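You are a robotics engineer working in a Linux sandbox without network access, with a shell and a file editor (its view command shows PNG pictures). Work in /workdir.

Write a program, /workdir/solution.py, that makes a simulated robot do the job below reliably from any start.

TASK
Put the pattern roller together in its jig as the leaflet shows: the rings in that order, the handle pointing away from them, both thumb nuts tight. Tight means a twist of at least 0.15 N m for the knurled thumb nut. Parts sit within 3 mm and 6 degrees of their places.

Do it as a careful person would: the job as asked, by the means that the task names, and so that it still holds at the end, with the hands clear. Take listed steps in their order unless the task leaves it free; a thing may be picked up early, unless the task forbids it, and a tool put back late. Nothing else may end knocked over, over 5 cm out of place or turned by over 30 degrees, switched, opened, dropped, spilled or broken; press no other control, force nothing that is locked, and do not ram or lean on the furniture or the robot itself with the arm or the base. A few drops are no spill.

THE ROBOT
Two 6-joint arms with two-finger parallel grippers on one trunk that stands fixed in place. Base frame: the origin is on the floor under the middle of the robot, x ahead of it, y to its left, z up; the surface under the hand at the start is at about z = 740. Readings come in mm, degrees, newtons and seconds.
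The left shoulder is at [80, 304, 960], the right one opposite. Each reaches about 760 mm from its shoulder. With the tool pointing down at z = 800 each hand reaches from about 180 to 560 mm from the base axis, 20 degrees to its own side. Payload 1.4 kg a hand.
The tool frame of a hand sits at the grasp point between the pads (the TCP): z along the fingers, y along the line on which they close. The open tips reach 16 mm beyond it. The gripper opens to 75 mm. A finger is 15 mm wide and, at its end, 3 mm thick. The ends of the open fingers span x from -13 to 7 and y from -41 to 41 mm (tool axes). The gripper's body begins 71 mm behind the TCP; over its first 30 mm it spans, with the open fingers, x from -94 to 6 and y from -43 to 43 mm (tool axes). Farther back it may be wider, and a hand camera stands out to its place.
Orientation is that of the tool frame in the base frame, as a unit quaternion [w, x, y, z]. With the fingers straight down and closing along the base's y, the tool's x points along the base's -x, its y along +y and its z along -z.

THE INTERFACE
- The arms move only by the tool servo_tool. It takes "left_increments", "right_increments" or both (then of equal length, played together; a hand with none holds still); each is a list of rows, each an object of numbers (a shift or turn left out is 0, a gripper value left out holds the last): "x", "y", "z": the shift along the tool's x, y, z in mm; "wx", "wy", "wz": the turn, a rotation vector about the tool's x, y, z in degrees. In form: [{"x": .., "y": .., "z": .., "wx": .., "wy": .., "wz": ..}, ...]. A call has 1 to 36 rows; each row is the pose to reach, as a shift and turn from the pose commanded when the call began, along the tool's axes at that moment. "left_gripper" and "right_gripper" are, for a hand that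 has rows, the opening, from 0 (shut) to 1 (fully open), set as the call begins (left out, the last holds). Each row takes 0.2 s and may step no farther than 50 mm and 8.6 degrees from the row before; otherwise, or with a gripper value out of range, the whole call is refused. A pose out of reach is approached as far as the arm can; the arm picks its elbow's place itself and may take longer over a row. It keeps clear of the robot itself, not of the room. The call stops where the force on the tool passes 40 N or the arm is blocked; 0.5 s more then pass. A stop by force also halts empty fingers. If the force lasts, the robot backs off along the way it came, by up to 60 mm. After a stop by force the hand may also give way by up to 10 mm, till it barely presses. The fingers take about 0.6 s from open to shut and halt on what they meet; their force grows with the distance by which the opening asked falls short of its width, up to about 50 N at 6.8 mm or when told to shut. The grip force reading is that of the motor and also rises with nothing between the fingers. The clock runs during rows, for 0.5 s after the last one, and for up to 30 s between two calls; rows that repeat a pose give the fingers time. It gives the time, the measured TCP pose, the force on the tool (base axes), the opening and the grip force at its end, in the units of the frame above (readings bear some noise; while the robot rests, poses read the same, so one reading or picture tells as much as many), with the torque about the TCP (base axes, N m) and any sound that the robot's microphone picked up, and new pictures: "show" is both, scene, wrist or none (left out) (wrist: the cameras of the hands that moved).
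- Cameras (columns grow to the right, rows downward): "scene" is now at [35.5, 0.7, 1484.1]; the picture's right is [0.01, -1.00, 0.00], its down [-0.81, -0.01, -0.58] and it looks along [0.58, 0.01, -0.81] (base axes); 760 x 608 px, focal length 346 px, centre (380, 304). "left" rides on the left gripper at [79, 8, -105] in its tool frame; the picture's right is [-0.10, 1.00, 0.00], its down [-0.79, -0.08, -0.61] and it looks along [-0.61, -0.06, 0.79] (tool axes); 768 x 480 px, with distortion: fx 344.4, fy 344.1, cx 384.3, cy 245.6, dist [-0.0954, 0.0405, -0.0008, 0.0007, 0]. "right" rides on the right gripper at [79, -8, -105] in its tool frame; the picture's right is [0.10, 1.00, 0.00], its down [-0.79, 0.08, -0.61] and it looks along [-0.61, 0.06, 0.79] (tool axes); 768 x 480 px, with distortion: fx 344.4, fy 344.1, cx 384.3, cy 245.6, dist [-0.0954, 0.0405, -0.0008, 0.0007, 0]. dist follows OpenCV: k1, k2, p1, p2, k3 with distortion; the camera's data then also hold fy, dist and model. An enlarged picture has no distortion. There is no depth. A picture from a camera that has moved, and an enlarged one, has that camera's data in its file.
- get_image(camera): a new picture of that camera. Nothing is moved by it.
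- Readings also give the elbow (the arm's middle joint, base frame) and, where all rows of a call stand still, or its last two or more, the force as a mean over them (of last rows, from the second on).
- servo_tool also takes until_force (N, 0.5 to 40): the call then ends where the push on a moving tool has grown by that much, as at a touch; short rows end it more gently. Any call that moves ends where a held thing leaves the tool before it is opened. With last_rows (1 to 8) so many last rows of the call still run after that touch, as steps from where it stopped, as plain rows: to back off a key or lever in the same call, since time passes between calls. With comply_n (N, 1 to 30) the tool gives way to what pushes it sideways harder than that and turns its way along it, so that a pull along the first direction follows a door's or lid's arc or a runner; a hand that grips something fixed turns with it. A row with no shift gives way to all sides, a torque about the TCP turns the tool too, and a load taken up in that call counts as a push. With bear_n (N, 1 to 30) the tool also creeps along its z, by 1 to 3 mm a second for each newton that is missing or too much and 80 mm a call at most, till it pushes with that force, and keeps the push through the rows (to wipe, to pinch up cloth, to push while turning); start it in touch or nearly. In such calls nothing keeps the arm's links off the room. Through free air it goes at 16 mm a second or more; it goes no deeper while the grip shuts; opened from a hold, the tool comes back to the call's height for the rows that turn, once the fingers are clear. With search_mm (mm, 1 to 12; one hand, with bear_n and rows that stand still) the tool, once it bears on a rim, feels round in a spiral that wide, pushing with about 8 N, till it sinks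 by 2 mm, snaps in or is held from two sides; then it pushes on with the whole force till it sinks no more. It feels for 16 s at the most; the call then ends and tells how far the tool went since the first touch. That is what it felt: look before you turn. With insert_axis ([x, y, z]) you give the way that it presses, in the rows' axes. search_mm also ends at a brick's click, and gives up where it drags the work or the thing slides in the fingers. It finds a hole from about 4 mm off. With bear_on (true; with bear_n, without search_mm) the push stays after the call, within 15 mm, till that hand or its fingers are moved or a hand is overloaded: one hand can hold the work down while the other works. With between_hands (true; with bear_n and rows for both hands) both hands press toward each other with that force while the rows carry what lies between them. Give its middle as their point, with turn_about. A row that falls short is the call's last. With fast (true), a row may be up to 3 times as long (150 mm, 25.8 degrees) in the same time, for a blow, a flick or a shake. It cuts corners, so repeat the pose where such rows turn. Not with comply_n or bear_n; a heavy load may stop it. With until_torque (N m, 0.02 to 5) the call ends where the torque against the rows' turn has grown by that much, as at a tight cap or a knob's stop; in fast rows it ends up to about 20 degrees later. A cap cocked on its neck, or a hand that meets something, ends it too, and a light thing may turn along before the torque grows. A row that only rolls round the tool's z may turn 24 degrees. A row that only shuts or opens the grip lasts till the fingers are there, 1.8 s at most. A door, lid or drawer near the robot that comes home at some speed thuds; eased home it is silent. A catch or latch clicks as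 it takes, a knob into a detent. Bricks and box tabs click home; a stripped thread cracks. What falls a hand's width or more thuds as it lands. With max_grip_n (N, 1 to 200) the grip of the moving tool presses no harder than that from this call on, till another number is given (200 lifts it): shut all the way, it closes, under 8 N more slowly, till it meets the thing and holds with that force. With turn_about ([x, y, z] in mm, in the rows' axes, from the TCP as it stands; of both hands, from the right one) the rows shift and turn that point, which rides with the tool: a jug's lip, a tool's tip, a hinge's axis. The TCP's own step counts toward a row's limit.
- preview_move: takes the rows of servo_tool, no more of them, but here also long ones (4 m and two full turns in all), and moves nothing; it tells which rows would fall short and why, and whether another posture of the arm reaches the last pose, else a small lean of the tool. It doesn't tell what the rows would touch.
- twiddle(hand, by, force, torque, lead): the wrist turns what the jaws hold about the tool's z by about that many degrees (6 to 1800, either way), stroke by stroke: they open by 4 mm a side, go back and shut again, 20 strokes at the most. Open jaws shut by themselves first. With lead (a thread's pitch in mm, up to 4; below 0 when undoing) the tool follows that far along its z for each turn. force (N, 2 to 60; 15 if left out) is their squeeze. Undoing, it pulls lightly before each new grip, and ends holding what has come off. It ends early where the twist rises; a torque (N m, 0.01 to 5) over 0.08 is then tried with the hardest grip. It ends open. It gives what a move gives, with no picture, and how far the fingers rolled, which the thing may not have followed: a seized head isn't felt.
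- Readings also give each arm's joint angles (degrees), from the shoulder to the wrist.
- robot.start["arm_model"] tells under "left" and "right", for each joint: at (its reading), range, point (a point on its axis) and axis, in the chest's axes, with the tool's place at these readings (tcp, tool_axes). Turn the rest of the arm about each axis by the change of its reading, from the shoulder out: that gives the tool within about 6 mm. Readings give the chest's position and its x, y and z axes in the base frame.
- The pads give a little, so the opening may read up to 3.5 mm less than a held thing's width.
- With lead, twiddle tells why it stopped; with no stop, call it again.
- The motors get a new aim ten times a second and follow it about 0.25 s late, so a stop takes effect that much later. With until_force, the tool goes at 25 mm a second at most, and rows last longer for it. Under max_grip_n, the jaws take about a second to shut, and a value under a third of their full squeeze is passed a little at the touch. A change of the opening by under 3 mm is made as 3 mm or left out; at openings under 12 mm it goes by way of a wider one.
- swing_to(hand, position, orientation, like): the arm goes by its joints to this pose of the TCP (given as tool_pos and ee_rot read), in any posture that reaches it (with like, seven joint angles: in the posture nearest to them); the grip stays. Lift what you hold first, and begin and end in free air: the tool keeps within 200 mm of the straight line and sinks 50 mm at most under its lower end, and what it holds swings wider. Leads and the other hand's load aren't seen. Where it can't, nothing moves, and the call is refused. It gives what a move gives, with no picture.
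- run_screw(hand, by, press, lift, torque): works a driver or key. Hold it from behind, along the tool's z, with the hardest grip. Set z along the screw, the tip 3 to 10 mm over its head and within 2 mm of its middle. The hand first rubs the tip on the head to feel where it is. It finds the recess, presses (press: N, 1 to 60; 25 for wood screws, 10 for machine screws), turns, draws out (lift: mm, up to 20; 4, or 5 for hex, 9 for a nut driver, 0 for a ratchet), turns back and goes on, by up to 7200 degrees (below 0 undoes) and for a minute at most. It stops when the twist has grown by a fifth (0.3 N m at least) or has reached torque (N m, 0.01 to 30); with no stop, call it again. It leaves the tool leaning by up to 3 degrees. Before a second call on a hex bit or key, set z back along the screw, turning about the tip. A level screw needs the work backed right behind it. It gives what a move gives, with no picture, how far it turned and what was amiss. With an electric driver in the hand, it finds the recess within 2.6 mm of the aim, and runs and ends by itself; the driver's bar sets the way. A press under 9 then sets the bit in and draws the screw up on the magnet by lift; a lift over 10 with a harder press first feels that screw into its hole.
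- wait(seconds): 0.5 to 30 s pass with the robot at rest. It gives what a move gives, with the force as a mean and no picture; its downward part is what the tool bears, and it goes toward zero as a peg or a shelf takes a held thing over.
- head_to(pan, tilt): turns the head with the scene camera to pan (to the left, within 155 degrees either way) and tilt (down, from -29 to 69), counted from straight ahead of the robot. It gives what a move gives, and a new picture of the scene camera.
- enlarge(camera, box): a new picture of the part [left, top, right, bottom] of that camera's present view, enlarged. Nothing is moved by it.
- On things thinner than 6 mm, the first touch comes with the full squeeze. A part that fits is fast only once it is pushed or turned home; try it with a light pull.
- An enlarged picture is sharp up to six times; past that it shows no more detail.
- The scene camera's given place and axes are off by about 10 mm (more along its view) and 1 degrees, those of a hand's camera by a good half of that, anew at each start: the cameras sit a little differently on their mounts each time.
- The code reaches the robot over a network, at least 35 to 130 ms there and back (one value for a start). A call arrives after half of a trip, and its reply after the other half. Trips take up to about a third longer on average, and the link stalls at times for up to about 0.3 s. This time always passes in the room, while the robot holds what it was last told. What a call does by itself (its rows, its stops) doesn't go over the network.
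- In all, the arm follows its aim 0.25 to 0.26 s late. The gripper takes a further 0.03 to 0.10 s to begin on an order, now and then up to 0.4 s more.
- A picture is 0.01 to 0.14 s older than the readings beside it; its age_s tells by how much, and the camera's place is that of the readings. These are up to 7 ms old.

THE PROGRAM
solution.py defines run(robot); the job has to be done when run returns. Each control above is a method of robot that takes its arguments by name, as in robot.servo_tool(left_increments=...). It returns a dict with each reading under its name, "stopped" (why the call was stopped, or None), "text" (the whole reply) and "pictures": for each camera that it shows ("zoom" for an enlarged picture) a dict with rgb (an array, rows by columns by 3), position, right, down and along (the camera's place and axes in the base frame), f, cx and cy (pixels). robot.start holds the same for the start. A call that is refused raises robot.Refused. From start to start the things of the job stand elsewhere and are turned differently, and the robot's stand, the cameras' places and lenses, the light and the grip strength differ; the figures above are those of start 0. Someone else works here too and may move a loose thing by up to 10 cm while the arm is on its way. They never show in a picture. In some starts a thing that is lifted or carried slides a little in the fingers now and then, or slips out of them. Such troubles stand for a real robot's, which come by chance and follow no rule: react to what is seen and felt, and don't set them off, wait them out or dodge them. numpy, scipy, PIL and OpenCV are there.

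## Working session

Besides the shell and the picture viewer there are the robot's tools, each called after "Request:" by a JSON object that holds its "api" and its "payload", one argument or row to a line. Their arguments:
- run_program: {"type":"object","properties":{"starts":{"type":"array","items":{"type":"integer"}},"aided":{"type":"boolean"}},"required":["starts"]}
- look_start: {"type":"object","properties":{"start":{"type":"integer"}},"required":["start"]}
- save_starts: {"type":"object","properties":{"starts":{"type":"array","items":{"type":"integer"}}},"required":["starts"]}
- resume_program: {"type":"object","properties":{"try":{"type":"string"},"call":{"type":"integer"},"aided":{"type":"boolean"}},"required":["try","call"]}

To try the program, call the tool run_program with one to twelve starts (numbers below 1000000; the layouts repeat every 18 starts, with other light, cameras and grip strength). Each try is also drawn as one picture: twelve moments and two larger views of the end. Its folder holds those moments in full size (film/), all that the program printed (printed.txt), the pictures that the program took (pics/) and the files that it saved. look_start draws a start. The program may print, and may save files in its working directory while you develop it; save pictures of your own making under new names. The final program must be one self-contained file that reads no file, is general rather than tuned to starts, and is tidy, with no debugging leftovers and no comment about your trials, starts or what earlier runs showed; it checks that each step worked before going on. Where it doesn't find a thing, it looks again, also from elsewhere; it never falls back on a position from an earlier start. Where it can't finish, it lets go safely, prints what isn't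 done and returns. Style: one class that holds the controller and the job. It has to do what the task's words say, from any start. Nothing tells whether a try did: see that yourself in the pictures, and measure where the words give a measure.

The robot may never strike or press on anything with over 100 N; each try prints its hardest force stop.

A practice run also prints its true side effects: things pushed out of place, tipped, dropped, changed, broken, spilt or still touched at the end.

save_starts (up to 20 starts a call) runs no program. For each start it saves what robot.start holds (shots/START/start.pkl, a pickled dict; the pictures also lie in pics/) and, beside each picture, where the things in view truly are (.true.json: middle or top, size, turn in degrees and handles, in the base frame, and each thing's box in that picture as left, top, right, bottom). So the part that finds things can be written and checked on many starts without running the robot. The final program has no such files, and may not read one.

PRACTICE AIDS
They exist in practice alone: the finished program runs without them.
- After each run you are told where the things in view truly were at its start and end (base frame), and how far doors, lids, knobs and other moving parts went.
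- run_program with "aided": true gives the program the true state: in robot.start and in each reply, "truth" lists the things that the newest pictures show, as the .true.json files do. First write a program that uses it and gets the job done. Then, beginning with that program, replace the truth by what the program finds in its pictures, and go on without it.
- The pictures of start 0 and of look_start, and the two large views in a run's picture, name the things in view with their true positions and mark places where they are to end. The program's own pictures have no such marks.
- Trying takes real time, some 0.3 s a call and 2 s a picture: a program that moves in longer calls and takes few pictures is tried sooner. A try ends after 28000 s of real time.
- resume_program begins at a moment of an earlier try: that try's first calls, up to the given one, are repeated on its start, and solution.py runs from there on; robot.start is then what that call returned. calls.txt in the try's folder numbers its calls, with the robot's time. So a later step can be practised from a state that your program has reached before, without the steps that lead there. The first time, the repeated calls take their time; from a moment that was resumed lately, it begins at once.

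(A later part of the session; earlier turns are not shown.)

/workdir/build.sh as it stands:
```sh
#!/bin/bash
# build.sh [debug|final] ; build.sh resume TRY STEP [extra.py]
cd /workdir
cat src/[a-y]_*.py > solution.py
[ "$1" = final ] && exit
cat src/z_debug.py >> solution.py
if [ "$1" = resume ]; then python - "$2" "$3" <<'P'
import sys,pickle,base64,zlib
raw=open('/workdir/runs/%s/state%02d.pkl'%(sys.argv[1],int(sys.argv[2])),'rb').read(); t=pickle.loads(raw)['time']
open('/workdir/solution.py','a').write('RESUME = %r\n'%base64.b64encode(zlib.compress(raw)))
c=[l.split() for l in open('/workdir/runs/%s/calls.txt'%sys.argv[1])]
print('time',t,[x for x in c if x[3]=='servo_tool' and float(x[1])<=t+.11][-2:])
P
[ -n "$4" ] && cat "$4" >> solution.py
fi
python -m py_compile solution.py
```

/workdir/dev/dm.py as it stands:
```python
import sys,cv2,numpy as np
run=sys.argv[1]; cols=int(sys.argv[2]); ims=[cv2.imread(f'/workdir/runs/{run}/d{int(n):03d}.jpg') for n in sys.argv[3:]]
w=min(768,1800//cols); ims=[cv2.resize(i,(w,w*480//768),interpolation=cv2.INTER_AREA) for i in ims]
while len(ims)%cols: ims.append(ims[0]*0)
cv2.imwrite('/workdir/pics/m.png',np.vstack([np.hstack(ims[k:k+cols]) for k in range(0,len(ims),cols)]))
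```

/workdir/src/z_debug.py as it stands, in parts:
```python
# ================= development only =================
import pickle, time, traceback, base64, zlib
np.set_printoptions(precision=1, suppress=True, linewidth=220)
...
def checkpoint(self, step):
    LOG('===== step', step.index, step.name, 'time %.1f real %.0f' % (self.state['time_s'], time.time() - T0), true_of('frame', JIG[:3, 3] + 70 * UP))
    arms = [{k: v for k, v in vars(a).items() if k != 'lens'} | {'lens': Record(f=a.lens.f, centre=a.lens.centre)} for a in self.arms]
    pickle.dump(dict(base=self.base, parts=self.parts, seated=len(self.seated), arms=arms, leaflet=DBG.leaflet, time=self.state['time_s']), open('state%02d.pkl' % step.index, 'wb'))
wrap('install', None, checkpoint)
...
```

```bash
cd /workdir && sed -i "s/    pickle.dump(dict(base=self.base, parts/    if not os.path.exists('state%02d.pkl' % step.index): pickle.dump(dict(base=self.base, parts/; s/^import pickle, time/import os, pickle, time/" src/z_debug.py && ./build.sh
```

```text
(no output)
```

Request:
{"api": "run_program", "payload": {
  "starts": [5],
  "aided": true
}}

```text
start 5: the program ran to its end; ended at 696 s after 626 calls; force stops 0; side effects: none; picture: runs/020_start5/film.png
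truly, at the start (base frame, mm): white bush middle [307.0, 98.0, 756.0], turned -147.0 degrees; teal pattern ring middle [520.0, 287.0, 760.0], turned -128.0 degrees; yellow pattern ring middle [463.0, 127.0, 760.0], turned 38.0 degrees; pink pattern ring middle [477.0, 198.0, 760.0], turned 76.0 degrees; pink pattern ring middle [241.0, 139.0, 760.0], turned -16.0 degrees; teal pattern ring middle [282.0, 356.0, 760.0], turned -131.0 degrees; yellow pattern ring middle [277.0, 226.0, 760.0], turned -40.0 degrees; white bush middle [362.0, 28.0, 756.0], turned 169.0 degrees; black sleeve middle [264.0, -154.0, 774.0], turned -9.0 degrees; black sleeve middle [450.0, -327.0, 774.0], turned 103.0 degrees; wooden handle middle [410.0, -181.0, 764.0], turned -93.0 degrees; side plate middle [350.0, -180.0, 761.0], turned -87.0 degrees; knurled thumb nut middle [476.0, -11.0, 759.0], turned -126.0 degrees; knurled thumb nut middle [481.0, -69.0, 759.0], turned -68.0 degrees; roller frame middle [420.0, 40.0, 823.0], turned -90.0 degrees; roller project board middle [385.0, 20.0, 753.0], turned -90.0 degrees
truly, at the end (base frame, mm): white bush middle [421.0, 65.0, 764.0], turned 154.0 degrees; teal pattern ring middle [421.0, 65.0, 776.0], turned 154.0 degrees; yellow pattern ring middle [420.0, 65.0, 856.0], turned -53.0 degrees; pink pattern ring middle [421.0, 65.0, 808.0], turned -13.0 degrees; pink pattern ring middle [421.0, 65.0, 824.0], turned -16.0 degrees; teal pattern ring middle [420.0, 65.0, 840.0], turned 138.0 degrees; yellow pattern ring middle [420.0, 65.0, 792.0], turned 161.0 degrees; white bush middle [420.0, 64.0, 868.0], turned 148.0 degrees; black sleeve middle [421.0, 15.0, 782.0], turned 71.0 degrees; black sleeve middle [420.0, 14.0, 851.0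], turned 136.0 degrees; wooden handle middle [420.0, -36.0, 815.0], turned -90.0 degrees; side plate middle [420.0, 39.0, 877.0], turned -90.0 degrees; knurled thumb nut middle [476.0, -11.0, 759.0], turned -126.0 degrees; knurled thumb nut middle [481.0, -69.0, 759.0], turned -69.0 degrees; teal t-shirt middle [579.0, -496.0, 772.0], its own corners (two of the hem, then the upper outer ends) [[491.0, -504.0, 742.0], [564.0, -491.0, 741.0], [624.0, -594.0, 741.0], [520.0, -420.0, 741.0]], the middle of its top edge [666.0, -519.0, 742.0], 21% lying open; spotted cloth middle [582.0, 521.0, 755.0], its own corners [[718.0, 591.0, 741.0], [503.0, 601.0, 741.0], [455.0, 443.0, 741.0], [698.0, 453.0, 742.0]], 38% lying open
Step 10, bush: the left hand can't get to its place
Step 13, nut: it is not where it was
Step 13, nut: it is not where it was
Step 13, nut: it is not where it was
Not done: nut, nut
```

```bash
cd /workdir && awk '/step 2 /,/step 3 /' runs/020_start5/out.txt | cut -c1-200; grep -n "=====\|!!\|SOUND\|gauge" runs/020_start5/out.txt | cut -c1-200
```

```text
===== step 2 teal ring time 157.9 real 156 TRUE [ 0.  0. 71.] t0 y-90.0
       plan teal ring left q0.99 open 55 [132.2 266.5  18.7] h0 l20 r0 
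       travel left to [113.4 266.5  70.3] h0 l20 r0 pace [36. 36. 36.]
 165.4 take_bearings: left True off [ 0.6 -0.2  0.5  0.1 -0.3  0.2] bias [-0.  -0.1  0.4  0.  -0.2  0.2] [89]
 165.4 inspect: teal ring [134.7 266.6   8.1] ax[-0. -0.] yaw0.0 moved [-0.   0.1 -0.  -0.   0.   0. ] #36 TRUE [135. 267.   8.] t0 y-128.0 [90]
 169.7 inspect: teal ring [134.7 266.5   8.1] ax[-0. -0.] yaw0.0 moved [ 0.  -0.1  0.   0.  -0.   0. ] #37 TRUE [135. 267.   8.] t0 y-128.0 [91]
 173.3 gauge_squash: scale 0.970 [97 96 97]
 175.3 check_hold:  slid [ 0.  -0.  -0.1  0. ] w 37.1 F [ 3.  0. -1.] #38 TRUE [136. 267.  32.] t0 y-128.0 [95]
 175.3 pick: True [96 97 95]
       travel left to [ 35.2  47.8 170.2] h-90 l19 r-0 pace [28. 36. 36.]
 180.7 take_bearings: left True off [-1.5 -0.9  0.3 -0.   0.2 -0.3] bias [-1.1 -1.2  0.1  0.  -0.1 -0.1] [92]
 180.7 check_aim: [ -1.7  23.9 162.3] ax[0.2 0.3] yaw-90.0 corr [-0.1  0.1  0.2] slid [-0.1  0.   0.1 -0. ] F [-1.  1.  0.] #39 TRUE [ -1.  25. 163.] t0 y142.0 [95 97]
 182.3 check_aim: [  1.4  26.4 153. ] ax[-0.2 -0.1] yaw-89.9 corr [ 0.9  1.4 -0.2] slid [ 0.  0. -0.  0.] F [-1.  0. -2.] #40 TRUE [  2.  27. 154.] t0 y142.0 [94 91]
 183.6 check_aim: [ -1.   25.9 151.8] ax[ 0.1 -0.2] yaw-90.2 corr [ 0.8  1.1 -0.5] slid [-0.1 -0.   0.  -0.1] F [ 3. -1.  0.] #41 TRUE [ -1.  27. 153.] t1 y142.0 [93 94]
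 184.8 check_aim: [ -0.3  24.2 154.1] ax[-0.2 -0.4] yaw-90.2 corr [ 0.7  0.5 -0. ] slid [ 0.1  0.  -0.1  0.1] F [-1.  2. -0.] #42 TRUE [  0.  26. 155.] t0 y142.0 [95 94]
 186.0 check_aim: [ -0.7  23.8 152.9] ax[-0.1 -0.2] yaw-90.0 corr [ 0.8  0.  -0.2] slid [ 0. -0.  0.  0.] F [ 3. -2.  0.] #43 TRUE [  0.  26. 154.] t0 y142.0 [95 96]
 188.4 check_hold: SINK [  0.   25.1 145.3] ax[0. 0.] yaw-89.8 slid [-0. -0.  0. -0.] w 37.1 F [ 1. -0. -0.] #44 TRUE [  0.  27. 146.] t0 y142.0 [96]
 190.0 check_hold: SINK [  0.2  25.1 139.5] ax[-0.1  0.1] yaw-90.1 slid [ 0.  0. -0.  0.] w 37.1 F [-2.  0.  0.] #45 TRUE [  0.  27. 141.] t0 y142.0 [96]
 191.4 check_aim: [  0.2  25.7 133.2] ax[-0.   0.3] yaw-90.1 corr [0.6 0.6 0.3] slid [-0. -0. -0. -0.] F [1. 0. 1.] #46 TRUE [  0.  27. 134.] t0 y142.0 [95 83]
 193.9 check_hold: SINK [ -0.6  24.2 127.3] ax[-0.2  0.5] yaw-90.3 slid [ 0.  0. -0. -0.] w 37.1 F [3. 0. 9.] #47 TRUE [  0.  26. 129.] t0 y142.0 [95]
 195.1 check_aim: [ -0.1  25.2 131.2] ax[0.  0.4] yaw-90.2 corr [1.2 1.5 0.4] slid [-0. -0.  0. -0.] F [-2.  2. -1.] #48 TRUE [  0.  26. 132.] t0 y142.0 [94 76]
 197.1 check_hold: SINK [ -0.2  24.4 125.3] ax[-0.1 -0. ] yaw-90.1 slid [-0.  0.  0.  0.] w 37.1 F [ 0.  1. -0.] #49 TRUE [  0.  25. 126.] t0 y142.0 [96]
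 198.7 check_hold: SINK [ -0.1  25.  120.1] ax[-0.1  0.1] yaw-89.8 slid [ 0.  0. -0. -0.] w 37.1 F [-4.  2.  0.] #50 TRUE [  0.  25. 121.] t0 y142.0 [96]
 201.1 check_hold: SINK [-0.2 24.6 97. ] ax[-0.1  0.1] yaw-89.6 slid [-0. -0.  0.  0.] w 37.1 F [0. 1. 2.] #51 TRUE [ 0. 25. 97.] t0 y142.0 [93]
 203.3 check_hold: SINK [-0.9 24.1 76.1] ax[-0.3  0.2] yaw-89.6 slid [ 0.  0. -0.  0.] w 37.1 F [-0.  1.  1.] #52 TRUE [-1. 25. 77.] t0 y142.0 [94]
       release at [34.2 47.  86.4] h-90 l19 r0 [34.1 44.1 76.1] ax[-0.3  0.2] yaw-89.6
 206.5 find_on_rod: 0.0842631555821356 score 0.76 at seat 0.74 median 0.02 #53 TRUE [35. 45. 24.] t0 y153.0 [69]
===== step 3 yellow ring time 206.5 real 234 TRUE [ 0.  0. 71.] t0 y-90.0
24:===== step 0 bush time 61.4 real 59 
49:===== step 1 sleeve time 111.7 real 111 TRUE [ 0.  0. 71.] t0 y-90.0
74:===== step 2 teal ring time 157.9 real 156 TRUE [ 0.  0. 71.] t0 y-90.0
80: 173.3 gauge_squash: scale 0.970 [97 96 97]
101:===== step 3 yellow ring time 206.5 real 234 TRUE [ 0.  0. 71.] t0 y-90.0
107: 224.4 gauge_squash: scale 0.963 [91 93 91]
130:===== step 4 pink ring time 262.1 real 322 TRUE [ 0.  0. 71.] t0 y-90.0
136: 276.8 gauge_squash: scale 0.968 [92 94 96]
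153:===== step 5 handle time 303.2 real 384 TRUE [ 0.  0. 71.] t0 y-90.0
186:===== step 6 pink ring time 364.4 real 507 TRUE [ 0.  0. 71.] t0 y-90.0
197: 387.8 gauge_squash: scale 0.965 [92 90 90]
213:===== step 7 teal ring time 409.2 real 562 TRUE [ 0.  0. 71.] t0 y-90.0
219: 427.5 gauge_squash: scale 0.959 [93 94 94]
236:===== step 8 yellow ring time 453.4 real 619 TRUE [ 0.  0. 71.] t0 y-90.0
242: 465.7 gauge_squash: scale 0.969 [87 91 90]
274:===== step 9 bush time 516.5 real 754 TRUE [ 0.  0. 71.] t0 y-90.0
279: 523.6 !! reach: the left hand can't get to its place []
280: 523.6 !! pick: the left hand can't get to its place []
281: 523.6 !! fetch: the left hand can't get to its place []
282: 523.6 !! install: the left hand can't get to its place []
286:===== step 9 bush time 529.1 real 767 
307:===== step 10 sleeve time 565.7 real 819 TRUE [ 0.  0. 71.] t0 y-90.0
330:===== step 11 plate time 605.8 real 881 TRUE [ 0.  0. 71.] t0 y-90.0
349:===== step 12 nut time 642.8 real 955 TRUE [ 0.  0. 71.] t0 y-90.0
353: 649.0 !! inspect: it is not where it was [0.]
355: 649.0 !! pick: it is not where it was [63.8 78.  77.6  0. ]
356: 649.0 !! fetch: it is not where it was [63.8 78.  77.6  0. ]
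357: 649.0 !! install: it is not where it was [63.8 78.  77.6  0. ]
361:===== step 12 nut time 656.5 real 971 
366: 671.3 !! inspect: it is not where it was [0.]
368: 671.3 !! pick: it is not where it was [ 77.8  77.4 100.    0. ]
369: 671.3 !! fetch: it is not where it was [ 77.8  77.4 100.    0. ]
370: 671.3 !! install: it is not where it was [ 77.8  77.4 100.    0. ]
374:===== step 12 nut time 678.1 real 993 
379: 690.0 !! inspect: it is not where it was [0.]
381: 690.0 !! pick: it is not where it was [ 79.8  79.8 100.    0. ]
382: 690.0 !! fetch: it is not where it was [ 79.8  79.8 100.    0. ]
383: 690.0 !! install: it is not where it was [ 79.8  79.8 100.    0. ]
```

View /workdir/runs/020_start5/film.png

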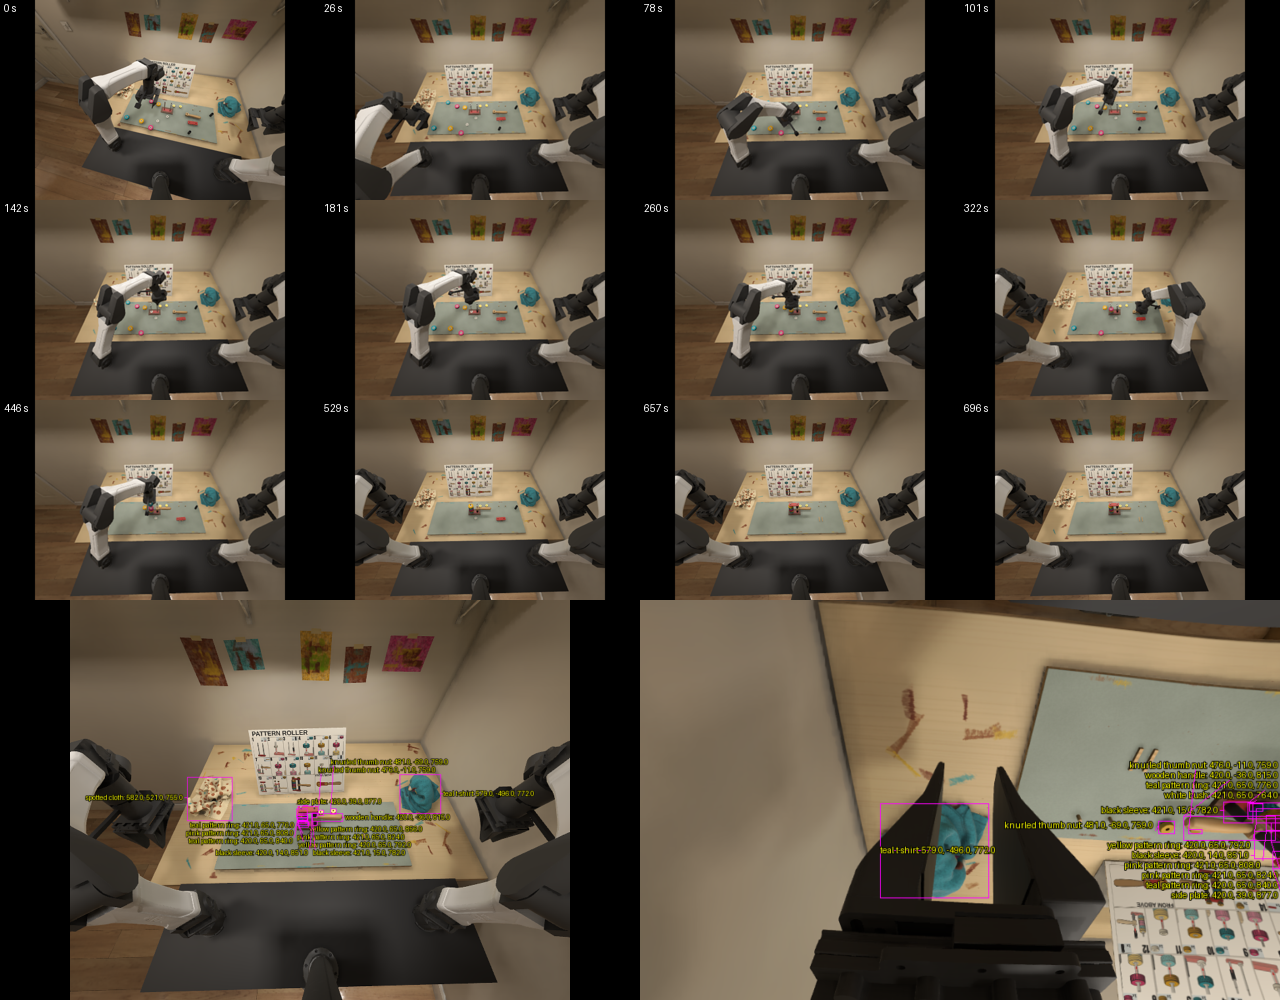

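```bash
cd /workdir && sed -n '153,196p;236,400p' runs/020_start5/out.txt | grep -v "travel" | cut -c1-185 | sed 's/  */ /g'
```

```text
===== step 5 handle time 303.2 real 384 TRUE [ 0. 0. 71.] t0 y-90.0
 plan handle right q0.88 open 37 [ 23.1 -210.8 18.6] h85 l25 r0 
 314.0 take_bearings: right True off [-1.9 2. 0.6 0. -0. 0.1] bias [-0.4 0.4 0.1 -0. -0. 0. ] [80 81 80]
 314.0 inspect: handle [ 28.1 -149.5 12. ] ax[-0. -0.] yaw-93.0 moved [-0.1 0.5 -0. -0. -0. 1.8] #88 TRUE [ 25. -201. 12.] t0 y-93.0 [95]
 319.4 inspect: handle [ 27.7 -148.7 12. ] ax[ 0. -0.] yaw-92.9 moved [-0.4 0.8 -0. -0. 0. 0.1] #89 TRUE [ 25. -201. 12.] t0 y-93.0 [94]
 325.3 check_hold: slid [ 1.2 0.4 -0.1 -0.3] w 21.4 F [-4. -2. 1.] #90 TRUE [ 24. -201. 36.] t1 y-93.0 [96]
 325.3 pick: True [95 94 96]
 329.4 take_bearings: right True off [ 0. 0.4 -0.8 0. 0.1 0.1] bias [-0.3 0.5 -0.2 0. -0. 0.1] [91]
 329.4 check_aim: [ 0.8 -24. 162.9] ax[0.1 0. ] yaw-89.8 corr [-0.3 0. 0.7] slid [ 0.1 -0. 0. 0. ] F [-3. -1. -0.] #91 TRUE [ 1. -75. 163.] t0 y-90.0 [97 98]
 331.1 check_aim: [ 0.9 -24.1 157.6] ax[0.2 0.2] yaw-89.7 corr [-0.2 0.2 1. ] slid [ 0. 0. -0. 0.] F [-4. -2. -1.] #92 TRUE [ 1. -75. 157.] t0 y-90.0 [96 99]
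 332.4 check_aim: [ 1.7 -24.7 155.5] ax[-0.1 0.1] yaw-90.2 corr [-0.2 -0.1 0.5] slid [-0. -0. 0. -0.] F [ 3. 1. -0.] #93 TRUE [ 1. -76. 155.] t0 y-90.0 [96 99]
 333.6 check_aim: [ 1.4 -24.7 156.3] ax[-0. 0.1] yaw-90.2 corr [-0. -0.1 0.3] slid [-0. 0. 0. 0.] F [ 3. 1. -1.] #94 TRUE [ 1. -76. 156.] t0 y-90.0 [94 99]
 334.9 check_aim: [ 1.4 -24.4 158.7] ax[-0.1 0.2] yaw-89.9 corr [ 0.4 -0.7 0.6] slid [-0. 0. 0. -0.] F [-3. -1. -2.] #95 TRUE [ 2. -76. 159.] t0 y-90.0 [95 98]
 337.5 check_hold: SINK [ -0.7 -24.6 148.9] ax[-0.1 -0.1] yaw-89.8 slid [ 0.1 -0. -0. 0.1] w 21.4 F [1. 1. 0.] #96 TRUE [ -1. -76. 148.] t0 y-90.0 [97]
 339.1 check_hold: SINK [ -0.1 -24.8 143.6] ax[ 0. -0.1] yaw-89.8 slid [ 0. -0. -0. 0.] w 21.4 F [2. 2. 0.] #97 TRUE [ 0. -76. 143.] t0 y-90.0 [96]
 340.6 check_aim: [ -0.1 -25.2 137.8] ax[-0.4 -0.1] yaw-89.9 corr [ 0.2 -0.6 1. ] slid [ 0.1 -0. -0. 0. ] F [ 0. -1. 0.] #98 TRUE [ 0. -76. 137.] t0 y-90.0 [94 99]
 343.0 check_hold: SINK [ 0.6 -24. 130.9] ax[ 0.3 -1.6] yaw-90.0 slid [-0.6 -0. -1.4 -1.4] w 21.4 F [2. 0. 2.] #99 TRUE [ 2. -76. 129.] t2 y-90.0 [95]
 344.4 check_aim: [ -0. -25.2 133.9] ax[ 0. -0.] yaw-90.0 corr [ 0. -1. 0.3] slid [-0. 0. 0. -0.] F [ 0. -1. -1.] #100 TRUE [ 0. -76. 134.] t0 y-90.0 [92 99]
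 345.7 check_aim: [ 0.6 -24. 136.7] ax[-0.3 -0.1] yaw-90.0 corr [ 0.4 -1. 0.8] slid [-0. -0. 0.1 0. ] F [-3. -2. -1.] #101 TRUE [ 1. -75. 136.] t0 y-90.0 [95 99]
 346.9 check_aim: [ 0.4 -24.8 136.9] ax[0.1 0.1] yaw-89.8 corr [ 0.2 -0.6 0.8] slid [ 0. -0. -0. 0.] F [1. 0. 0.] #102 TRUE [ 1. -76. 137.] t0 y-90.0 [94 99]
 349.4 check_hold: SINK [ -0.2 -24.7 128.2] ax[0.2 0.1] yaw-89.8 slid [ 0.1 -0. -0. 0.1] w 21.4 F [-3. -0. -1.] #103 TRUE [ 0. -76. 128.] t1 y-90.0 [91]
 351.1 check_hold: SINK [ -0.9 -24.6 123.7] ax[0.1 0.1] yaw-89.9 slid [0. 0. 0. 0.] w 21.4 F [1. 1. 0.] #104 TRUE [ 0. -76. 123.] t0 y-90.0 [93]
 352.8 check_hold: SINK [ 0. -25. 112.9] ax[0.1 0.1] yaw-90.0 slid [-0.1 -0. 0. -0. ] w 21.4 F [0. 0. 1.] #105 TRUE [ 0. -76. 113.] t0 y-90.0 [97]
 354.6 check_hold: SINK [ -0.4 -25. 101.7] ax[ 0.3 -0. ] yaw-89.9 slid [-0. 0. 0. 0.] w 21.4 F [-0. -1. 1.] #106 TRUE [ 0. -76. 101.] t0 y-90.0 [96]
 356.5 check_hold: SINK [ -0.2 -24.9 90.8] ax[0.3 0.1] yaw-90.0 slid [ 0. -0. -0. 0.] w 21.4 F [-0. 0. 1.] #107 TRUE [ 0. -76. 91.] t0 y-90.0 [95]
 358.3 check_hold: SINK [ 0.2 -25. 78.5] ax[0.6 0.1] yaw-90.1 slid [ 0.1 -0. -0. 0. ] w 21.4 F [1. 1. 0.] #108 TRUE [ 0. -76. 78.] t0 y-90.0 [95]
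 360.1 check_hold: SINK [ -0.8 -24.5 67.4] ax[-0.4 -0.4] yaw-89.9 slid [-0.1 0. 0.1 -0.1] w 21.4 F [-0. -0. 0.] #109 TRUE [ 0. -76. 67.] t0 y-90.0 [95]
 361.2 check_hold: SINK [ -0.2 -24.7 65.1] ax[ 0.2 -0. ] yaw-89.9 slid [ 0. -0. -0. 0.1] w 21.4 F [-3. -1. -0.] #110 TRUE [ 0. -76. 65.] t0 y-90.0 [94]
 release at [ 34.9 -64.3 72.2] h90 l24 r-0 [34.8 -4.7 65.1] ax[ 0.2 -0. ] yaw-89.9
 364.4 find_on_rod: 1.2372901858865646 score 0.74 at seat 0.74 median 0.24 #111 TRUE [ 0. -76. 63.] t2 y-90.0 [79]
===== step 6 pink ring time 364.4 real 507 TRUE [ 0. 0. 71.] t0 y-90.0
 plan pink ring left q0.99 open 55 [-142.6 121.1 18.7] h-120 l20 r-0 
 376.4 take_bearings: left True off [ 0.1 -0.9 -0.7 -0. 0.1 -0.1] bias [-0.2 -0.7 -0.1 0. 0.1 -0.1] [90]
 376.4 pick: False [90]
 plan pink ring left q0.99 open 55 [-143.4 121.4 18.7] h-100 l20 r-0 
 380.0 take_bearings: left True off [-0. -0. -0.5 0.1 0. 0. ] bias [-0.2 -0.6 -0.4 0.1 0.1 -0.1] [83]
 380.0 inspect: pink ring [-144. 119.1 8.1] ax[-0. -0.] yaw0.0 moved [-0.1 0.2 -0. 0. -0. -0. ] #112 TRUE [-144. 119. 8.] t0 y-16.0 [86]
 382.1 inspect: pink ring [-144.1 118.9 8.1] ax[-0. -0.] yaw0.0 moved [-0.1 -0.3 -0. -0. 0. 0. ] #113 TRUE [-144. 119. 8.] t0 y-16.0 [89]
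===== step 8 yellow ring time 453.4 real 619 TRUE [ 0. 0. 71.] t0 y-90.0
 plan yellow ring left q0.96 open 55 [ 76.5 106.3 18.3] h21 l10 r0 
 458.5 take_bearings: left True off [-0.5 -0.6 -1. -0.1 0.1 -0. ] bias [ 0.2 0.6 0.4 -0. 0.1 0.1] [88]
 458.5 inspect: yellow ring [ 78. 106.9 8.1] ax[ 0. -0.] yaw0.6 moved [-0. 0. -0. -0. 0. 0.] #139 TRUE [ 78. 107. 8.] t0 y38.0 [92]
 461.7 inspect: yellow ring [ 78. 106.8 8.1] ax[ 0. -0.] yaw0.6 moved [-0. -0.1 0. 0. 0. 0. ] #140 TRUE [ 78. 107. 8.] t0 y38.0 [91]
 465.7 gauge_squash: scale 0.969 [87 91 90]
 467.7 check_hold: slid [ 0. 0. -0. 0.] w 36.7 F [-0. 1. -1.] #141 TRUE [ 78. 108. 32.] t0 y38.0 [92]
 467.7 pick: True [91 90 92]
 473.2 take_bearings: left True off [ 0. -0.5 -0.7 0.2 0.1 0. ] bias [ 0.4 0.1 -0.2 0.1 0.2 0.1] [91]
 473.2 check_aim: [ -1.9 26.3 159.6] ax[-0.4 -0.2] yaw-89.8 corr [-0.7 0.5 0.2] slid [ 0. 0. 0. -0.] F [ 4. -2. 1.] #142 TRUE [ -2. 27. 160.] t0 y-53.0 [94 63]
 474.9 check_aim: [ 0.1 23.9 154.5] ax[0.1 0.3] yaw-89.9 corr [-0.7 0.4 0.5] slid [-0. -0. 0. -0.1] F [-4. 2. -1.] #143 TRUE [ 0. 24. 155.] t0 y-53.0 [95 63]
 476.2 check_aim: [ 0.3 25.1 153.9] ax[0.2 0.1] yaw-89.9 corr [-0.7 0.3 0.5] slid [ 0. 0. -0. 0.] F [ 1. -1. 0.] #144 TRUE [ 0. 25. 154.] t0 y-53.0 [94 60]
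 478.5 check_hold: SINK [ -0.9 24.9 144.2] ax[0.3 0. ] yaw-90.2 slid [-0. -0. 0. -0.] w 36.7 F [ 3. -1. 0.] #145 TRUE [ 0. 26. 144.] t1 y-53.0 [94]
 480.0 check_hold: SINK [ 0.2 25.2 138.6] ax[-0. -0.] yaw-90.1 slid [ 0. 0. -0. 0.] w 36.7 F [ 3. -1. 0.] #146 TRUE [ 0. 26. 139.] t0 y-53.0 [92]
 481.5 check_aim: [ 1.1 24.9 132.2] ax[0. 0.1] yaw-90.1 corr [-0.3 0.4 0.7] slid [-0. 0. -0. 0.] F [-0. 1. 1.] #147 TRUE [ 1. 25. 133.] t0 y-53.0 [93 71]
 482.8 check_aim: [ 1.1 24.9 132.2] ax[0. 0.1] yaw-90.1 corr [-0.3 0.4 0.7] slid [ 0. 0. -0. -0.] F [ 0. -0. 1.] #148 TRUE [ 1. 25. 133.] t0 y-53.0 [94 70]
 484.0 check_aim: [ -0.4 25.6 130.3] ax[ 0.2 -0.1] yaw-90.1 corr [-0.4 0.4 0.4] slid [ 0. 0. -0. 0.1] F [ 3. -2. -0.] #149 TRUE [ 0. 26. 131.] t1 y-53.0 [93 73]
 485.3 check_aim: [ -0.1 25.3 131. ] ax[0.1 0. ] yaw-90.1 corr [-0.6 0.6 0.2] slid [-0. -0. 0. -0.1] F [ 0. 0. -1.] #150 TRUE [ 0. 26. 131.] t0 y-53.0 [94 72]
 487.4 check_hold: SINK [ -0.1 24. 127.3] ax[-0.2 0. ] yaw-90.2 slid [-0. 0. 0. 0.] w 36.7 F [ 4. -2. 6.] #151 TRUE [ 0. 24. 129.] t0 y-53.0 [93]
 488.8 check_aim: [ 0.1 23.9 131.7] ax[0.1 0. ] yaw-90.2 corr [-0.6 0.3 0.4] slid [-0. -0. 0. -0.] F [-0. -0. 1.] #152 TRUE [ 0. 24. 132.] t0 y-53.0 [94 72]
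 490.0 check_aim: [ -0.1 24.6 132. ] ax[ 0. -0.] yaw-90.2 corr [-0.6 0.3 0.2] slid [-0. 0. -0. 0.] F [ 3. -2. 1.] #153 TRUE [ 0. 25. 132.] t0 y-53.0 [93 69]
 492.3 check_hold: SINK [ -0.5 25.7 127.5] ax[ 0. -0.2] yaw-89.7 slid [-0. -0. 0. -0.] w 36.7 F [ 0. -0. 4.] #154 TRUE [ -1. 26. 129.] t0 y-53.0 [94]
 493.5 check_aim: [ -0.2 26.3 132.4] ax[-0.1 -0. ] yaw-89.6 corr [-0.4 0.4 0. ] slid [ 0. 0. -0. -0.] F [ 0. -1. -1.] #155 TRUE [ 0. 27. 133.] t0 y-53.0 [94 69]
 495.7 check_hold: SINK [ -0.1 26. 127.1] ax[ 0. -0.] yaw-90.0 slid [ 0. -0. -0. 0.] w 36.7 F [ 4. -2. 6.] #156 TRUE [ 0. 26. 129.] t0 y-53.0 [93]
 497.2 check_aim: [ 0.6 24.3 133.4] ax[-0. 0.] yaw-90.1 corr [-0.6 0.6 0. ] slid [ 0. 0. -0. -0.] F [ 4. -3. 0.] #157 TRUE [ 1. 25. 134.] t0 y-53.0 [96 69]
 499.6 check_hold: SINK [ 0.5 24.1 127.3] ax[-0.2 0. ] yaw-90.1 slid [-0. -0. 0. 0.] w 36.7 F [ 2. -2. 6.] #158 TRUE [ 1. 24. 129.] t0 y-53.0 [92]
 501.0 check_aim: [ 0. 25.1 131.3] ax[-0.1 -0. ] yaw-90.2 corr [-0.8 0.3 0.3] slid [-0. -0. -0. -0.] F [ 1. -1. -1.] #159 TRUE [ 0. 25. 132.] t0 y-53.0 [94 73]
 503.0 check_hold: SINK [ -0.7 25.6 127.7] ax[-0.1 -0. ] yaw-89.7 slid [-0. -0. 0. -0.] w 36.7 F [-2. 2. 2.] #160 TRUE [ -1. 26. 129.] t0 y-53.0 [94]
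 504.2 check_aim: [ -0.6 26.3 132.7] ax[-0.3 0.1] yaw-89.6 corr [-0.8 0.1 -0. ] slid [ 0. -0. -0.1 0. ] F [ 1. -1. -2.] #161 TRUE [ 0. 27. 133.] t0 y-53.0 [95 70]
 506.5 check_hold: SINK [ -0.6 26.2 127.2] ax[-0.2 0.2] yaw-90.0 slid [-0. -0. 0.1 -0. ] w 36.7 F [ 3. -4. 6.] #162 TRUE [ 0. 27. 129.] t0 y-53.0 [93]
 507.8 check_aim: [ 0.3 23.3 136. ] ax[-0.4 0.2] yaw-90.0 corr [-0.6 0.6 1.8] slid [-0. -0. -0. -0.] F [-3. 2. -1.] #163 TRUE [ 1. 23. 135.] t0 y-53.0 [95 63]
 509.1 check_aim: [ -0. 23.6 133.4] ax[0.1 0. ] yaw-90.1 corr [-0.8 0.6 0.7] slid [0. 0. 0. 0.] F [-0. -0. 0.] #164 TRUE [ 0. 24. 134.] t0 y-53.0 [94 69]
 511.5 check_hold: SINK [ -0.5 24.4 123.6] ax[ 0.2 -0.2] yaw-90.0 slid [ 0. 0. 0. -0.] w 36.7 F [ 1. -1. 0.] #165 TRUE [ 0. 25. 124.] t1 y-53.0 [94]
 513.1 check_hold: SINK [ 0.2 24.5 118.7] ax[ 0.1 -0.2] yaw-90.0 slid [ 0. 0. -0. 0.] w 36.7 F [-1. 0. -0.] #166 TRUE [ 1. 25. 119.] t1 y-53.0 [92]
 release at [ 34.7 46.5 129.8] h-70 l10 r-0 [ 35.2 44.5 118.7] ax[ 0.1 -0.2] yaw-90.0
 516.5 find_on_rod: -0.5870738978488674 score 0.82 at seat 0.80 median 0.09 #167 TRUE [ 0. 25. 104.] t0 y-53.0 [82]
===== step 9 bush time 516.5 real 754 TRUE [ 0. 0. 71.] t0 y-90.0
 plan bush left q0.85 open 37 [-27.1 7.2 17.8] h10 l40 r0 
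 522.8 servo: left hand out of reach, approached as far as the arm can 
 523.6 servo: left hand out of reach, approached as far as the arm can 
 523.6 !! reach: the left hand can't get to its place []
 523.6 !! pick: the left hand can't get to its place []
 523.6 !! fetch: the left hand can't get to its place []
 523.6 !! install: the left hand can't get to its place []
 529.1 find_on_rod: None score 0.26 at seat 0.21 median 0.23 #168 TRUE [ 1. 25. 12.] t0 y154.0 
 529.1 survey: #169 sleeve [ 65. -347. 22.]; plate [ -35. -200. 9.]; nut [ 91. -31. 7.]; nut [ 96. -89. 7.]; bush [-23. 8. 4.] [98 54 53]
===== step 9 bush time 529.1 real 767 
 plan bush right q0.85 open 37 [-27.1 7.1 17.8] h9 l40 r-0 
 537.7 take_bearings: right True off [ 0.8 -0.1 0.8 0.3 -0. -0.2] bias [ 0.6 -0.5 0.2 0. -0.1 -0.1] [80 80 79]
 537.7 inspect: bush [-23.5 7.9 4.1] ax[-0. 0.] yaw-0.5 moved [-0.6 0. -0. -0. 0. -0. ] #170 TRUE [-23. 8. 4.] t0 y169.0 [92]
 540.7 inspect: bush [-22.8 7.6 4.1] ax[-0. -0.] yaw-0.5 moved [ 0.7 -0.3 0. 0. -0. -0. ] #171 TRUE [-23. 8. 4.] t0 y169.0 [90]
 547.0 check_hold: slid [ 0.1 -0. -0.4 -0.1] w 19.6 F [ 0. -0. -2.] #172 TRUE [-23. 9. 27.] t0 y169.0 [100]
 547.0 pick: True [ 92 90 100]
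 549.9 take_bearings: right True off [-0.6 -0.1 1. 0. 0.1 0.1] bias [-0.1 -0.5 0.6 0. 0.1 0. ] [82]
 549.9 check_aim: [ -0.9 23.9 156.8] ax[-0. -0.2] yaw-19.5 corr [-0.9 0.2 -0.2] slid [-0.5 0.1 0.8 -0.1] F [-2. -2. -1.] #173 TRUE [ -1. 24. 156.] t0 y149.0 [99 82]
 551.6 check_aim: [ 0.5 25.8 149.9] ax[0.2 0.1] yaw-20.3 corr [-1.1 0.7 0.6] slid [ 0.1 -0. -0.2 0. ] F [-2. -4. 1.] #174 TRUE [ 1. 26. 149.] t0 y148.0 [99 85]
 552.8 check_aim: [ 0.1 24.7 147.2] ax[0.1 0.2] yaw-20.2 corr [-0.8 0.1 0. ] slid [ 0. 0. -0. -0.] F [3. 5. 0.] #175 TRUE [ 0. 25. 146.] t0 y148.0 [100 86]
 554.9 check_hold: SINK [ 0.1 25. 140.6] ax[-0. 0.1] yaw-19.9 slid [ 0.1 -0. -0.2 0. ] w 19.6 F [5. 8. 0.] #176 TRUE [ 0. 26. 139.] t0 y149.0 [94]
 556.3 check_hold: SINK [ 0.8 25.4 136.2] ax[-0.1 -0. ] yaw-19.8 slid [-0. 0. 0.1 0. ] w 19.6 F [ 0. -1. -0.] #177 TRUE [ 0. 26. 136.] t0 y149.0 [97]
 557.6 check_aim: [ 0.3 26.3 130.2] ax[-0.2 -0. ] yaw-19.8 corr [-1.1 1. 0.4] slid [-0.1 0. 0.1 -0. ] F [0. 0. 1.] #178 TRUE [ 1. 26. 129.] t0 y149.0 [98 71]
 558.9 check_aim: [ -0.5 24.2 125.9] ax[0. 0.2] yaw-20.0 corr [-0.8 0.3 -1.1] slid [ 0.1 -0. -0.1 0.1] F [ 2. 4. -0.] #179 TRUE [ 0. 24. 126.] t0 y149.0 [96 73]
 560.1 check_aim: [ 0.5 25.1 129.6] ax[-0.1 0.1] yaw-19.9 corr [-0.7 0. 0.1] slid [-0.1 0. 0.1 -0. ] F [-1. -2. -0.] #180 TRUE [ 1. 25. 129.] t0 y148.0 [97 64]
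 562.5 check_hold: SINK [ -0. 24.2 121.4] ax[-0. 0.2] yaw-20.0 slid [ 0.1 -0. -0.2 0.1] w 19.6 F [1. 1. 1.] #181 TRUE [ 0. 24. 120.] t0 y148.0 [91]
 release at [ 30.7 45. 135.1] h-10 l40 r-0 [ 35. 44.2 121.4] ax[-0. 0.2] yaw-20.0
 565.7 find_on_rod: 0.5741800389107681 score 0.72 at seat 0.68 median 0.12 #182 TRUE [ 0. 24. 116.] t0 y148.0 [70]
===== step 10 sleeve time 565.7 real 819 TRUE [ 0. 0. 71.] t0 y-90.0
 plan sleeve right q0.89 open 33 [ 62.7 -347.1 35.7] h-3 l20 r-0 
 572.5 take_bearings: right True off [-0.6 -0.1 -1.5 0.1 -0. -0.2] bias [ 0.3 -0.3 -0.3 0.1 -0. 0.1] [95]
 572.5 inspect: sleeve [ 65.1 -347.1 22.2] ax[ 0. -0.] yaw-3.4 moved [-0.1 0.2 -0. -0. -0. 0. ] #183 TRUE [ 65. -347. 22.] t0 y103.0 [98]
 574.6 inspect: sleeve [ 65.4 -346.7 22.2] ax[ 0. -0.] yaw-3.4 moved [0.2 0.4 0. 0. 0. 0. ] #184 TRUE [ 65. -347. 22.] t0 y103.0 [95]
 581.9 check_hold: slid [-0.2 0.1 0.4 0.7] w 16.4 F [-1. -1. -2.] #185 TRUE [ 66. -346. 46.] t0 y104.0 [91]
 581.9 pick: True [98 95 91]
 586.8 take_bearings: right True off [-0.1 0.7 -0.1 -0.1 0.1 -0.2] bias [-0.3 0.3 0.1 -0.1 0.1 -0.1] [87]
 586.8 check_aim: [ -2. -25.3 172.3] ax[-0.1 0. ] yaw29.8 corr [-0.3 -0.2 0.7] slid [ 0. 0. -0.1 -0.1] F [4. 3. 1.] #186 TRUE [ -2. -25. 171.] t0 y137.0 [100 87]
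 588.5 check_aim: [ -0.7 -26.5 166.4] ax[-0.2 0. ] yaw29.7 corr [0.2 0.1 0.1] slid [ 0.1 -0. -0.1 -0. ] F [1. 3. 1.] #187 TRUE [ 0. -27. 166.] t0 y137.0 [100 79]
 589.7 check_aim: [ -0.2 -26. 165.5] ax[-0.2 0.1] yaw29.9 corr [ 0.7 0.6 -0.8] slid [ 0. 0. -0. -0.] F [ 2. 3. -0.] #188 TRUE [ 0. -27. 166.] t0 y137.0 [100 81]
 591.0 check_aim: [ 0. -26.1 169.7] ax[-0.3 -0.1] yaw29.6 corr [ 0.1 -0.2 0.9] slid [-0. 0. -0. -0.] F [-3. -2. -0.] #189 TRUE [ 0. -26. 169.] t1 y137.0 [100 85]
 592.2 check_aim: [ -0. -25.4 166.9] ax[ 0. -0.1] yaw30.2 corr [ 0.2 -0.4 0.8] slid [-0. -0. 0. 0.] F [-1. -0. 1.] #190 TRUE [ 0. -26. 166.] t0 y138.0 [99 83]
 594.4 check_hold: SINK [ -2.2 -26.7 158.8] ax[0.3 0.2] yaw30.2 slid [ 0. 0. -0.1 -0. ] w 16.4 F [3. 2. 1.] #191 TRUE [ -2. -27. 158.] t0 y138.0 [100]
 596.2 check_hold: SINK [ -1.5 -26.4 153. ] ax[0.2 0.1] yaw30.1 slid [-0. -0. 0. 0.] w 16.4 F [0. 1. 2.] #192 TRUE [ -1. -27. 152.] t0 y138.0 [99]
 597.6 check_aim: [ -0.9 -26.2 146.5] ax[ 0.1 -0. ] yaw30.1 corr [ 0. -0.9 0.4] slid [-0. 0. 0. -0.] F [-0. 0. 1.] #193 TRUE [ 0. -26. 146.] t0 y138.0 [100 84]
 598.8 check_aim: [ -0.1 -25.4 145.6] ax[0.1 0. ] yaw30.1 corr [-0.2 -0.9 0.2] slid [ 0. -0. -0. -0.] F [-3. -2. -1.] #194 TRUE [ 1. -25. 145.] t0 y138.0 [99 85]
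 601.0 check_hold: SINK [ -1.2 -25.6 137.1] ax[0.4 0.2] yaw30.0 slid [ 0. 0. -0. -0.] w 16.4 F [2. 2. 0.] #195 TRUE [ 0. -25. 137.] t0 y138.0 [99]
 602.6 check_hold: SINK [ -0.3 -25.1 133.5] ax[0.2 0.2] yaw30.0 slid [-0. 0. 0. 0.] w 16.4 F [ 0. -0. 1.] #196 TRUE [ 1. -25. 133.] t0 y138.0 [98]
 release at [ 32.4 -6.6 147.1] h30 l20 r0 [ 34.7 -5.1 133.5] ax[0.2 0.2] yaw30.0
 605.8 find_on_rod: 0.011195617934220081 score 0.87 at seat 0.87 median 0.18 #197 TRUE [ 0. -26. 99.] t1 y136.0 [49]
===== step 11 plate time 605.8 real 881 TRUE [ 0. 0. 71.] t0 y-90.0
 plan plate left q0.99 open 41 [ -35. -197.2 23.6] h-87 l25 r-0 
 619.6 take_bearings: left True off [ 0.3 0.1 0.1 0.2 0.1 -0.1] bias [ 0.2 0.5 0.7 0. -0.1 -0. ] [95]
 619.6 inspect: plate [ -34.8 -199.9 9. ] ax[-0. -0.] yaw93.0 moved [ 0. 0.3 -0. 0. 0. 0.1] #198 TRUE [ -35. -200. 9.] t0 y-87.0 [98]
 622.8 inspect: plate [ -34.9 -200.3 9. ] ax[-0. -0.] yaw92.9 moved [-0. -0.5 0. 0. -0. -0. ] #199 TRUE [ -35. -200. 9.] t0 y-87.0 [99]
 628.1 check_hold: slid [ 0.4 -0.1 0.4 0. ] w 25.0 F [ 1. -1. -1.] #200 TRUE [ -36. -198. 28.] t0 y-87.0 [98]
 628.1 pick: True [98 99 98]
 631.5 take_bearings: left True off [ 0. 0.4 -1.2 0. 0.1 0.1] bias [ 0.1 0.8 -0.2 0. -0. 0.1] [89]
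 631.5 check_aim: [ -0.6 0.7 158. ] ax[-0.1 -0.1] yaw90.3 corr [0. 0.3 1. ] slid [-0. -0. 0. -0.] F [ 3. -1. 1.] #201 TRUE [ 0. 0. 157.] t0 y-90.0 [99 98]
 633.4 check_aim: [ 0.6 0.2 151.6] ax[-0.3 -0.1] yaw90.0 corr [-0.1 0.1 1.7] slid [-0. 0. -0. 0.] F [-2. 2. -1.] #202 TRUE [ 1. 0. 151.] t0 y-90.0 [97 98]
 634.6 check_aim: [ -0.1 -0.5 149.8] ax[-0.2 0.2] yaw89.6 corr [-0.1 0.3 1.8] slid [-0. 0. -0. -0.] F [1. 0. 1.] #203 TRUE [ 0. -1. 149.] t0 y-90.0 [97 98]
 636.9 check_hold: SINK [ 0.1 0. 140.5] ax[ 0. -0.1] yaw89.6 slid [ 0. -0. -0. -0.] w 25.0 F [-0. 0. 0.] #204 TRUE [ 0. -1. 139.] t0 y-90.0 [99]
 638.2 check_hold: SINK [ 0.1 0.1 134.6] ax[ 0.1 -0. ] yaw89.7 slid [ 0. -0. 0. -0.] w 25.0 F [0. 1. 1.] #205 TRUE [ 0. -1. 133.] t0 y-90.0 [99]
 639.6 check_hold: SINK [ -0. 0.2 126.1] ax[-0.1 0.1] yaw89.9 slid [ 0. -0. -0. 0.] w 25.0 F [ 2. -1. 3.] #206 TRUE [ 0. -1. 125.] t0 y-90.0 [97]
 release at [ 35.1 23. 141.3] h-90 l25 r-0 [ 35. 20.2 126.1] ax[-0.1 0.1] yaw89.9
 642.8 find_on_rod: 1.7169851610526479 score 0.89 at seat 0.89 median 0.42 #207 TRUE [ 0. -1. 125.] t0 y-90.0 [94]
===== step 12 nut time 642.8 real 955 TRUE [ 0. 0. 71.] t0 y-90.0
 plan nut left q0.99 open 39 [ 93.5 -88.7 18.7] h-10 l20 r-0 
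 649.0 take_bearings: left True off [-5.4 -0.7 -1.1 0.1 0.2 -0. ] bias [-4.9 0.6 0.3 0.2 0.1 0.1] [64 78 78]
 649.0 !! inspect: it is not where it was [0.]
 #208
 649.0 !! pick: it is not where it was [63.8 78. 77.6 0. ]
 649.0 !! fetch: it is not where it was [63.8 78. 77.6 0. ]
 649.0 !! install: it is not where it was [63.8 78. 77.6 0. ]
 656.5 find_on_rod: None score 0.20 at seat 0.20 median 0.11 #209 TRUE [ 56. -51. 7.] t0 y-126.0 
 656.5 survey: #210 nut [ 91. -31. 7.]; nut [ 96. -89. 7.] [96 51 53]
===== step 12 nut time 656.5 real 971 
 plan nut left q0.94 open 39 [ 93.4 -88.7 18.7] h-10 l20 r-0 
 666.2 take_bearings: left True off [ 1.1 1.5 0.5 -0.1 0.2 0.2] bias [-3.7 2. 0.8 0.1 0.2 0.3] [62 78 77]
 666.2 inspect: nut [ 96. -89.2 7.1] ax[-0. -0.] yaw0.2 moved [ 0.1 -0. 0. 0. 0. 0. ] #211 TRUE [ 96. -89. 7.] t0 y-69.0 [100]
 671.3 !! inspect: it is not where it was [0.]
 #212
 671.3 !! pick: it is not where it was [ 77.8 77.4 100. 0. ]
 671.3 !! fetch: it is not where it was [ 77.8 77.4 100. 0. ]
 671.3 !! install: it is not where it was [ 77.8 77.4 100. 0. ]
 678.1 find_on_rod: None score 0.19 at seat 0.19 median 0.11 #213 TRUE [ 56. -51. 7.] t0 y-126.0 
 678.1 survey: #214 nut [ 91. -31. 7.]; nut [ 96. -89. 7.] [96 54 65]
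===== step 12 nut time 678.1 real 993 
 plan nut left q0.95 open 39 [ 93.4 -88.7 18.7] h-10 l20 r0 
 686.9 take_bearings: left True off [-2.3 -1.7 0.5 0.1 -0.2 -0.3] bias [-5.8 0.3 1.1 0.1 0.1 -0. ] [62 80 80]
 686.9 inspect: nut [ 96.2 -89.6 7.1] ax[-0. -0.] yaw0.1 moved [ 0.2 -0.5 -0. 0. 0. -0. ] #215 TRUE [ 96. -89. 7.] t0 y-69.0 [100]
 690.0 !! inspect: it is not where it was [0.]
 #216
 690.0 !! pick: it is not where it was [ 79.8 79.8 100. 0. ]
 690.0 !! fetch: it is not where it was [ 79.8 79.8 100. 0. ]
 690.0 !! install: it is not where it was [ 79.8 79.8 100. 0. ]
real 1008
```

```bash
cd /workdir && python dev/dm.py 020_start5 2 208 211 212 207 && ls runs/020_start5/pics | tail -20
```

```text
658_scene.json
658_scene.png
659_zoom.json
659_zoom.png
660_zoom.json
660_zoom.png
661_zoom.json
661_zoom.png
662_zoom.json
662_zoom.png
663_zoom.json
663_zoom.png
664_zoom.json
664_zoom.png
667_zoom.json
667_zoom.png
669_zoom.json
669_zoom.png
671_zoom.json
671_zoom.png
```

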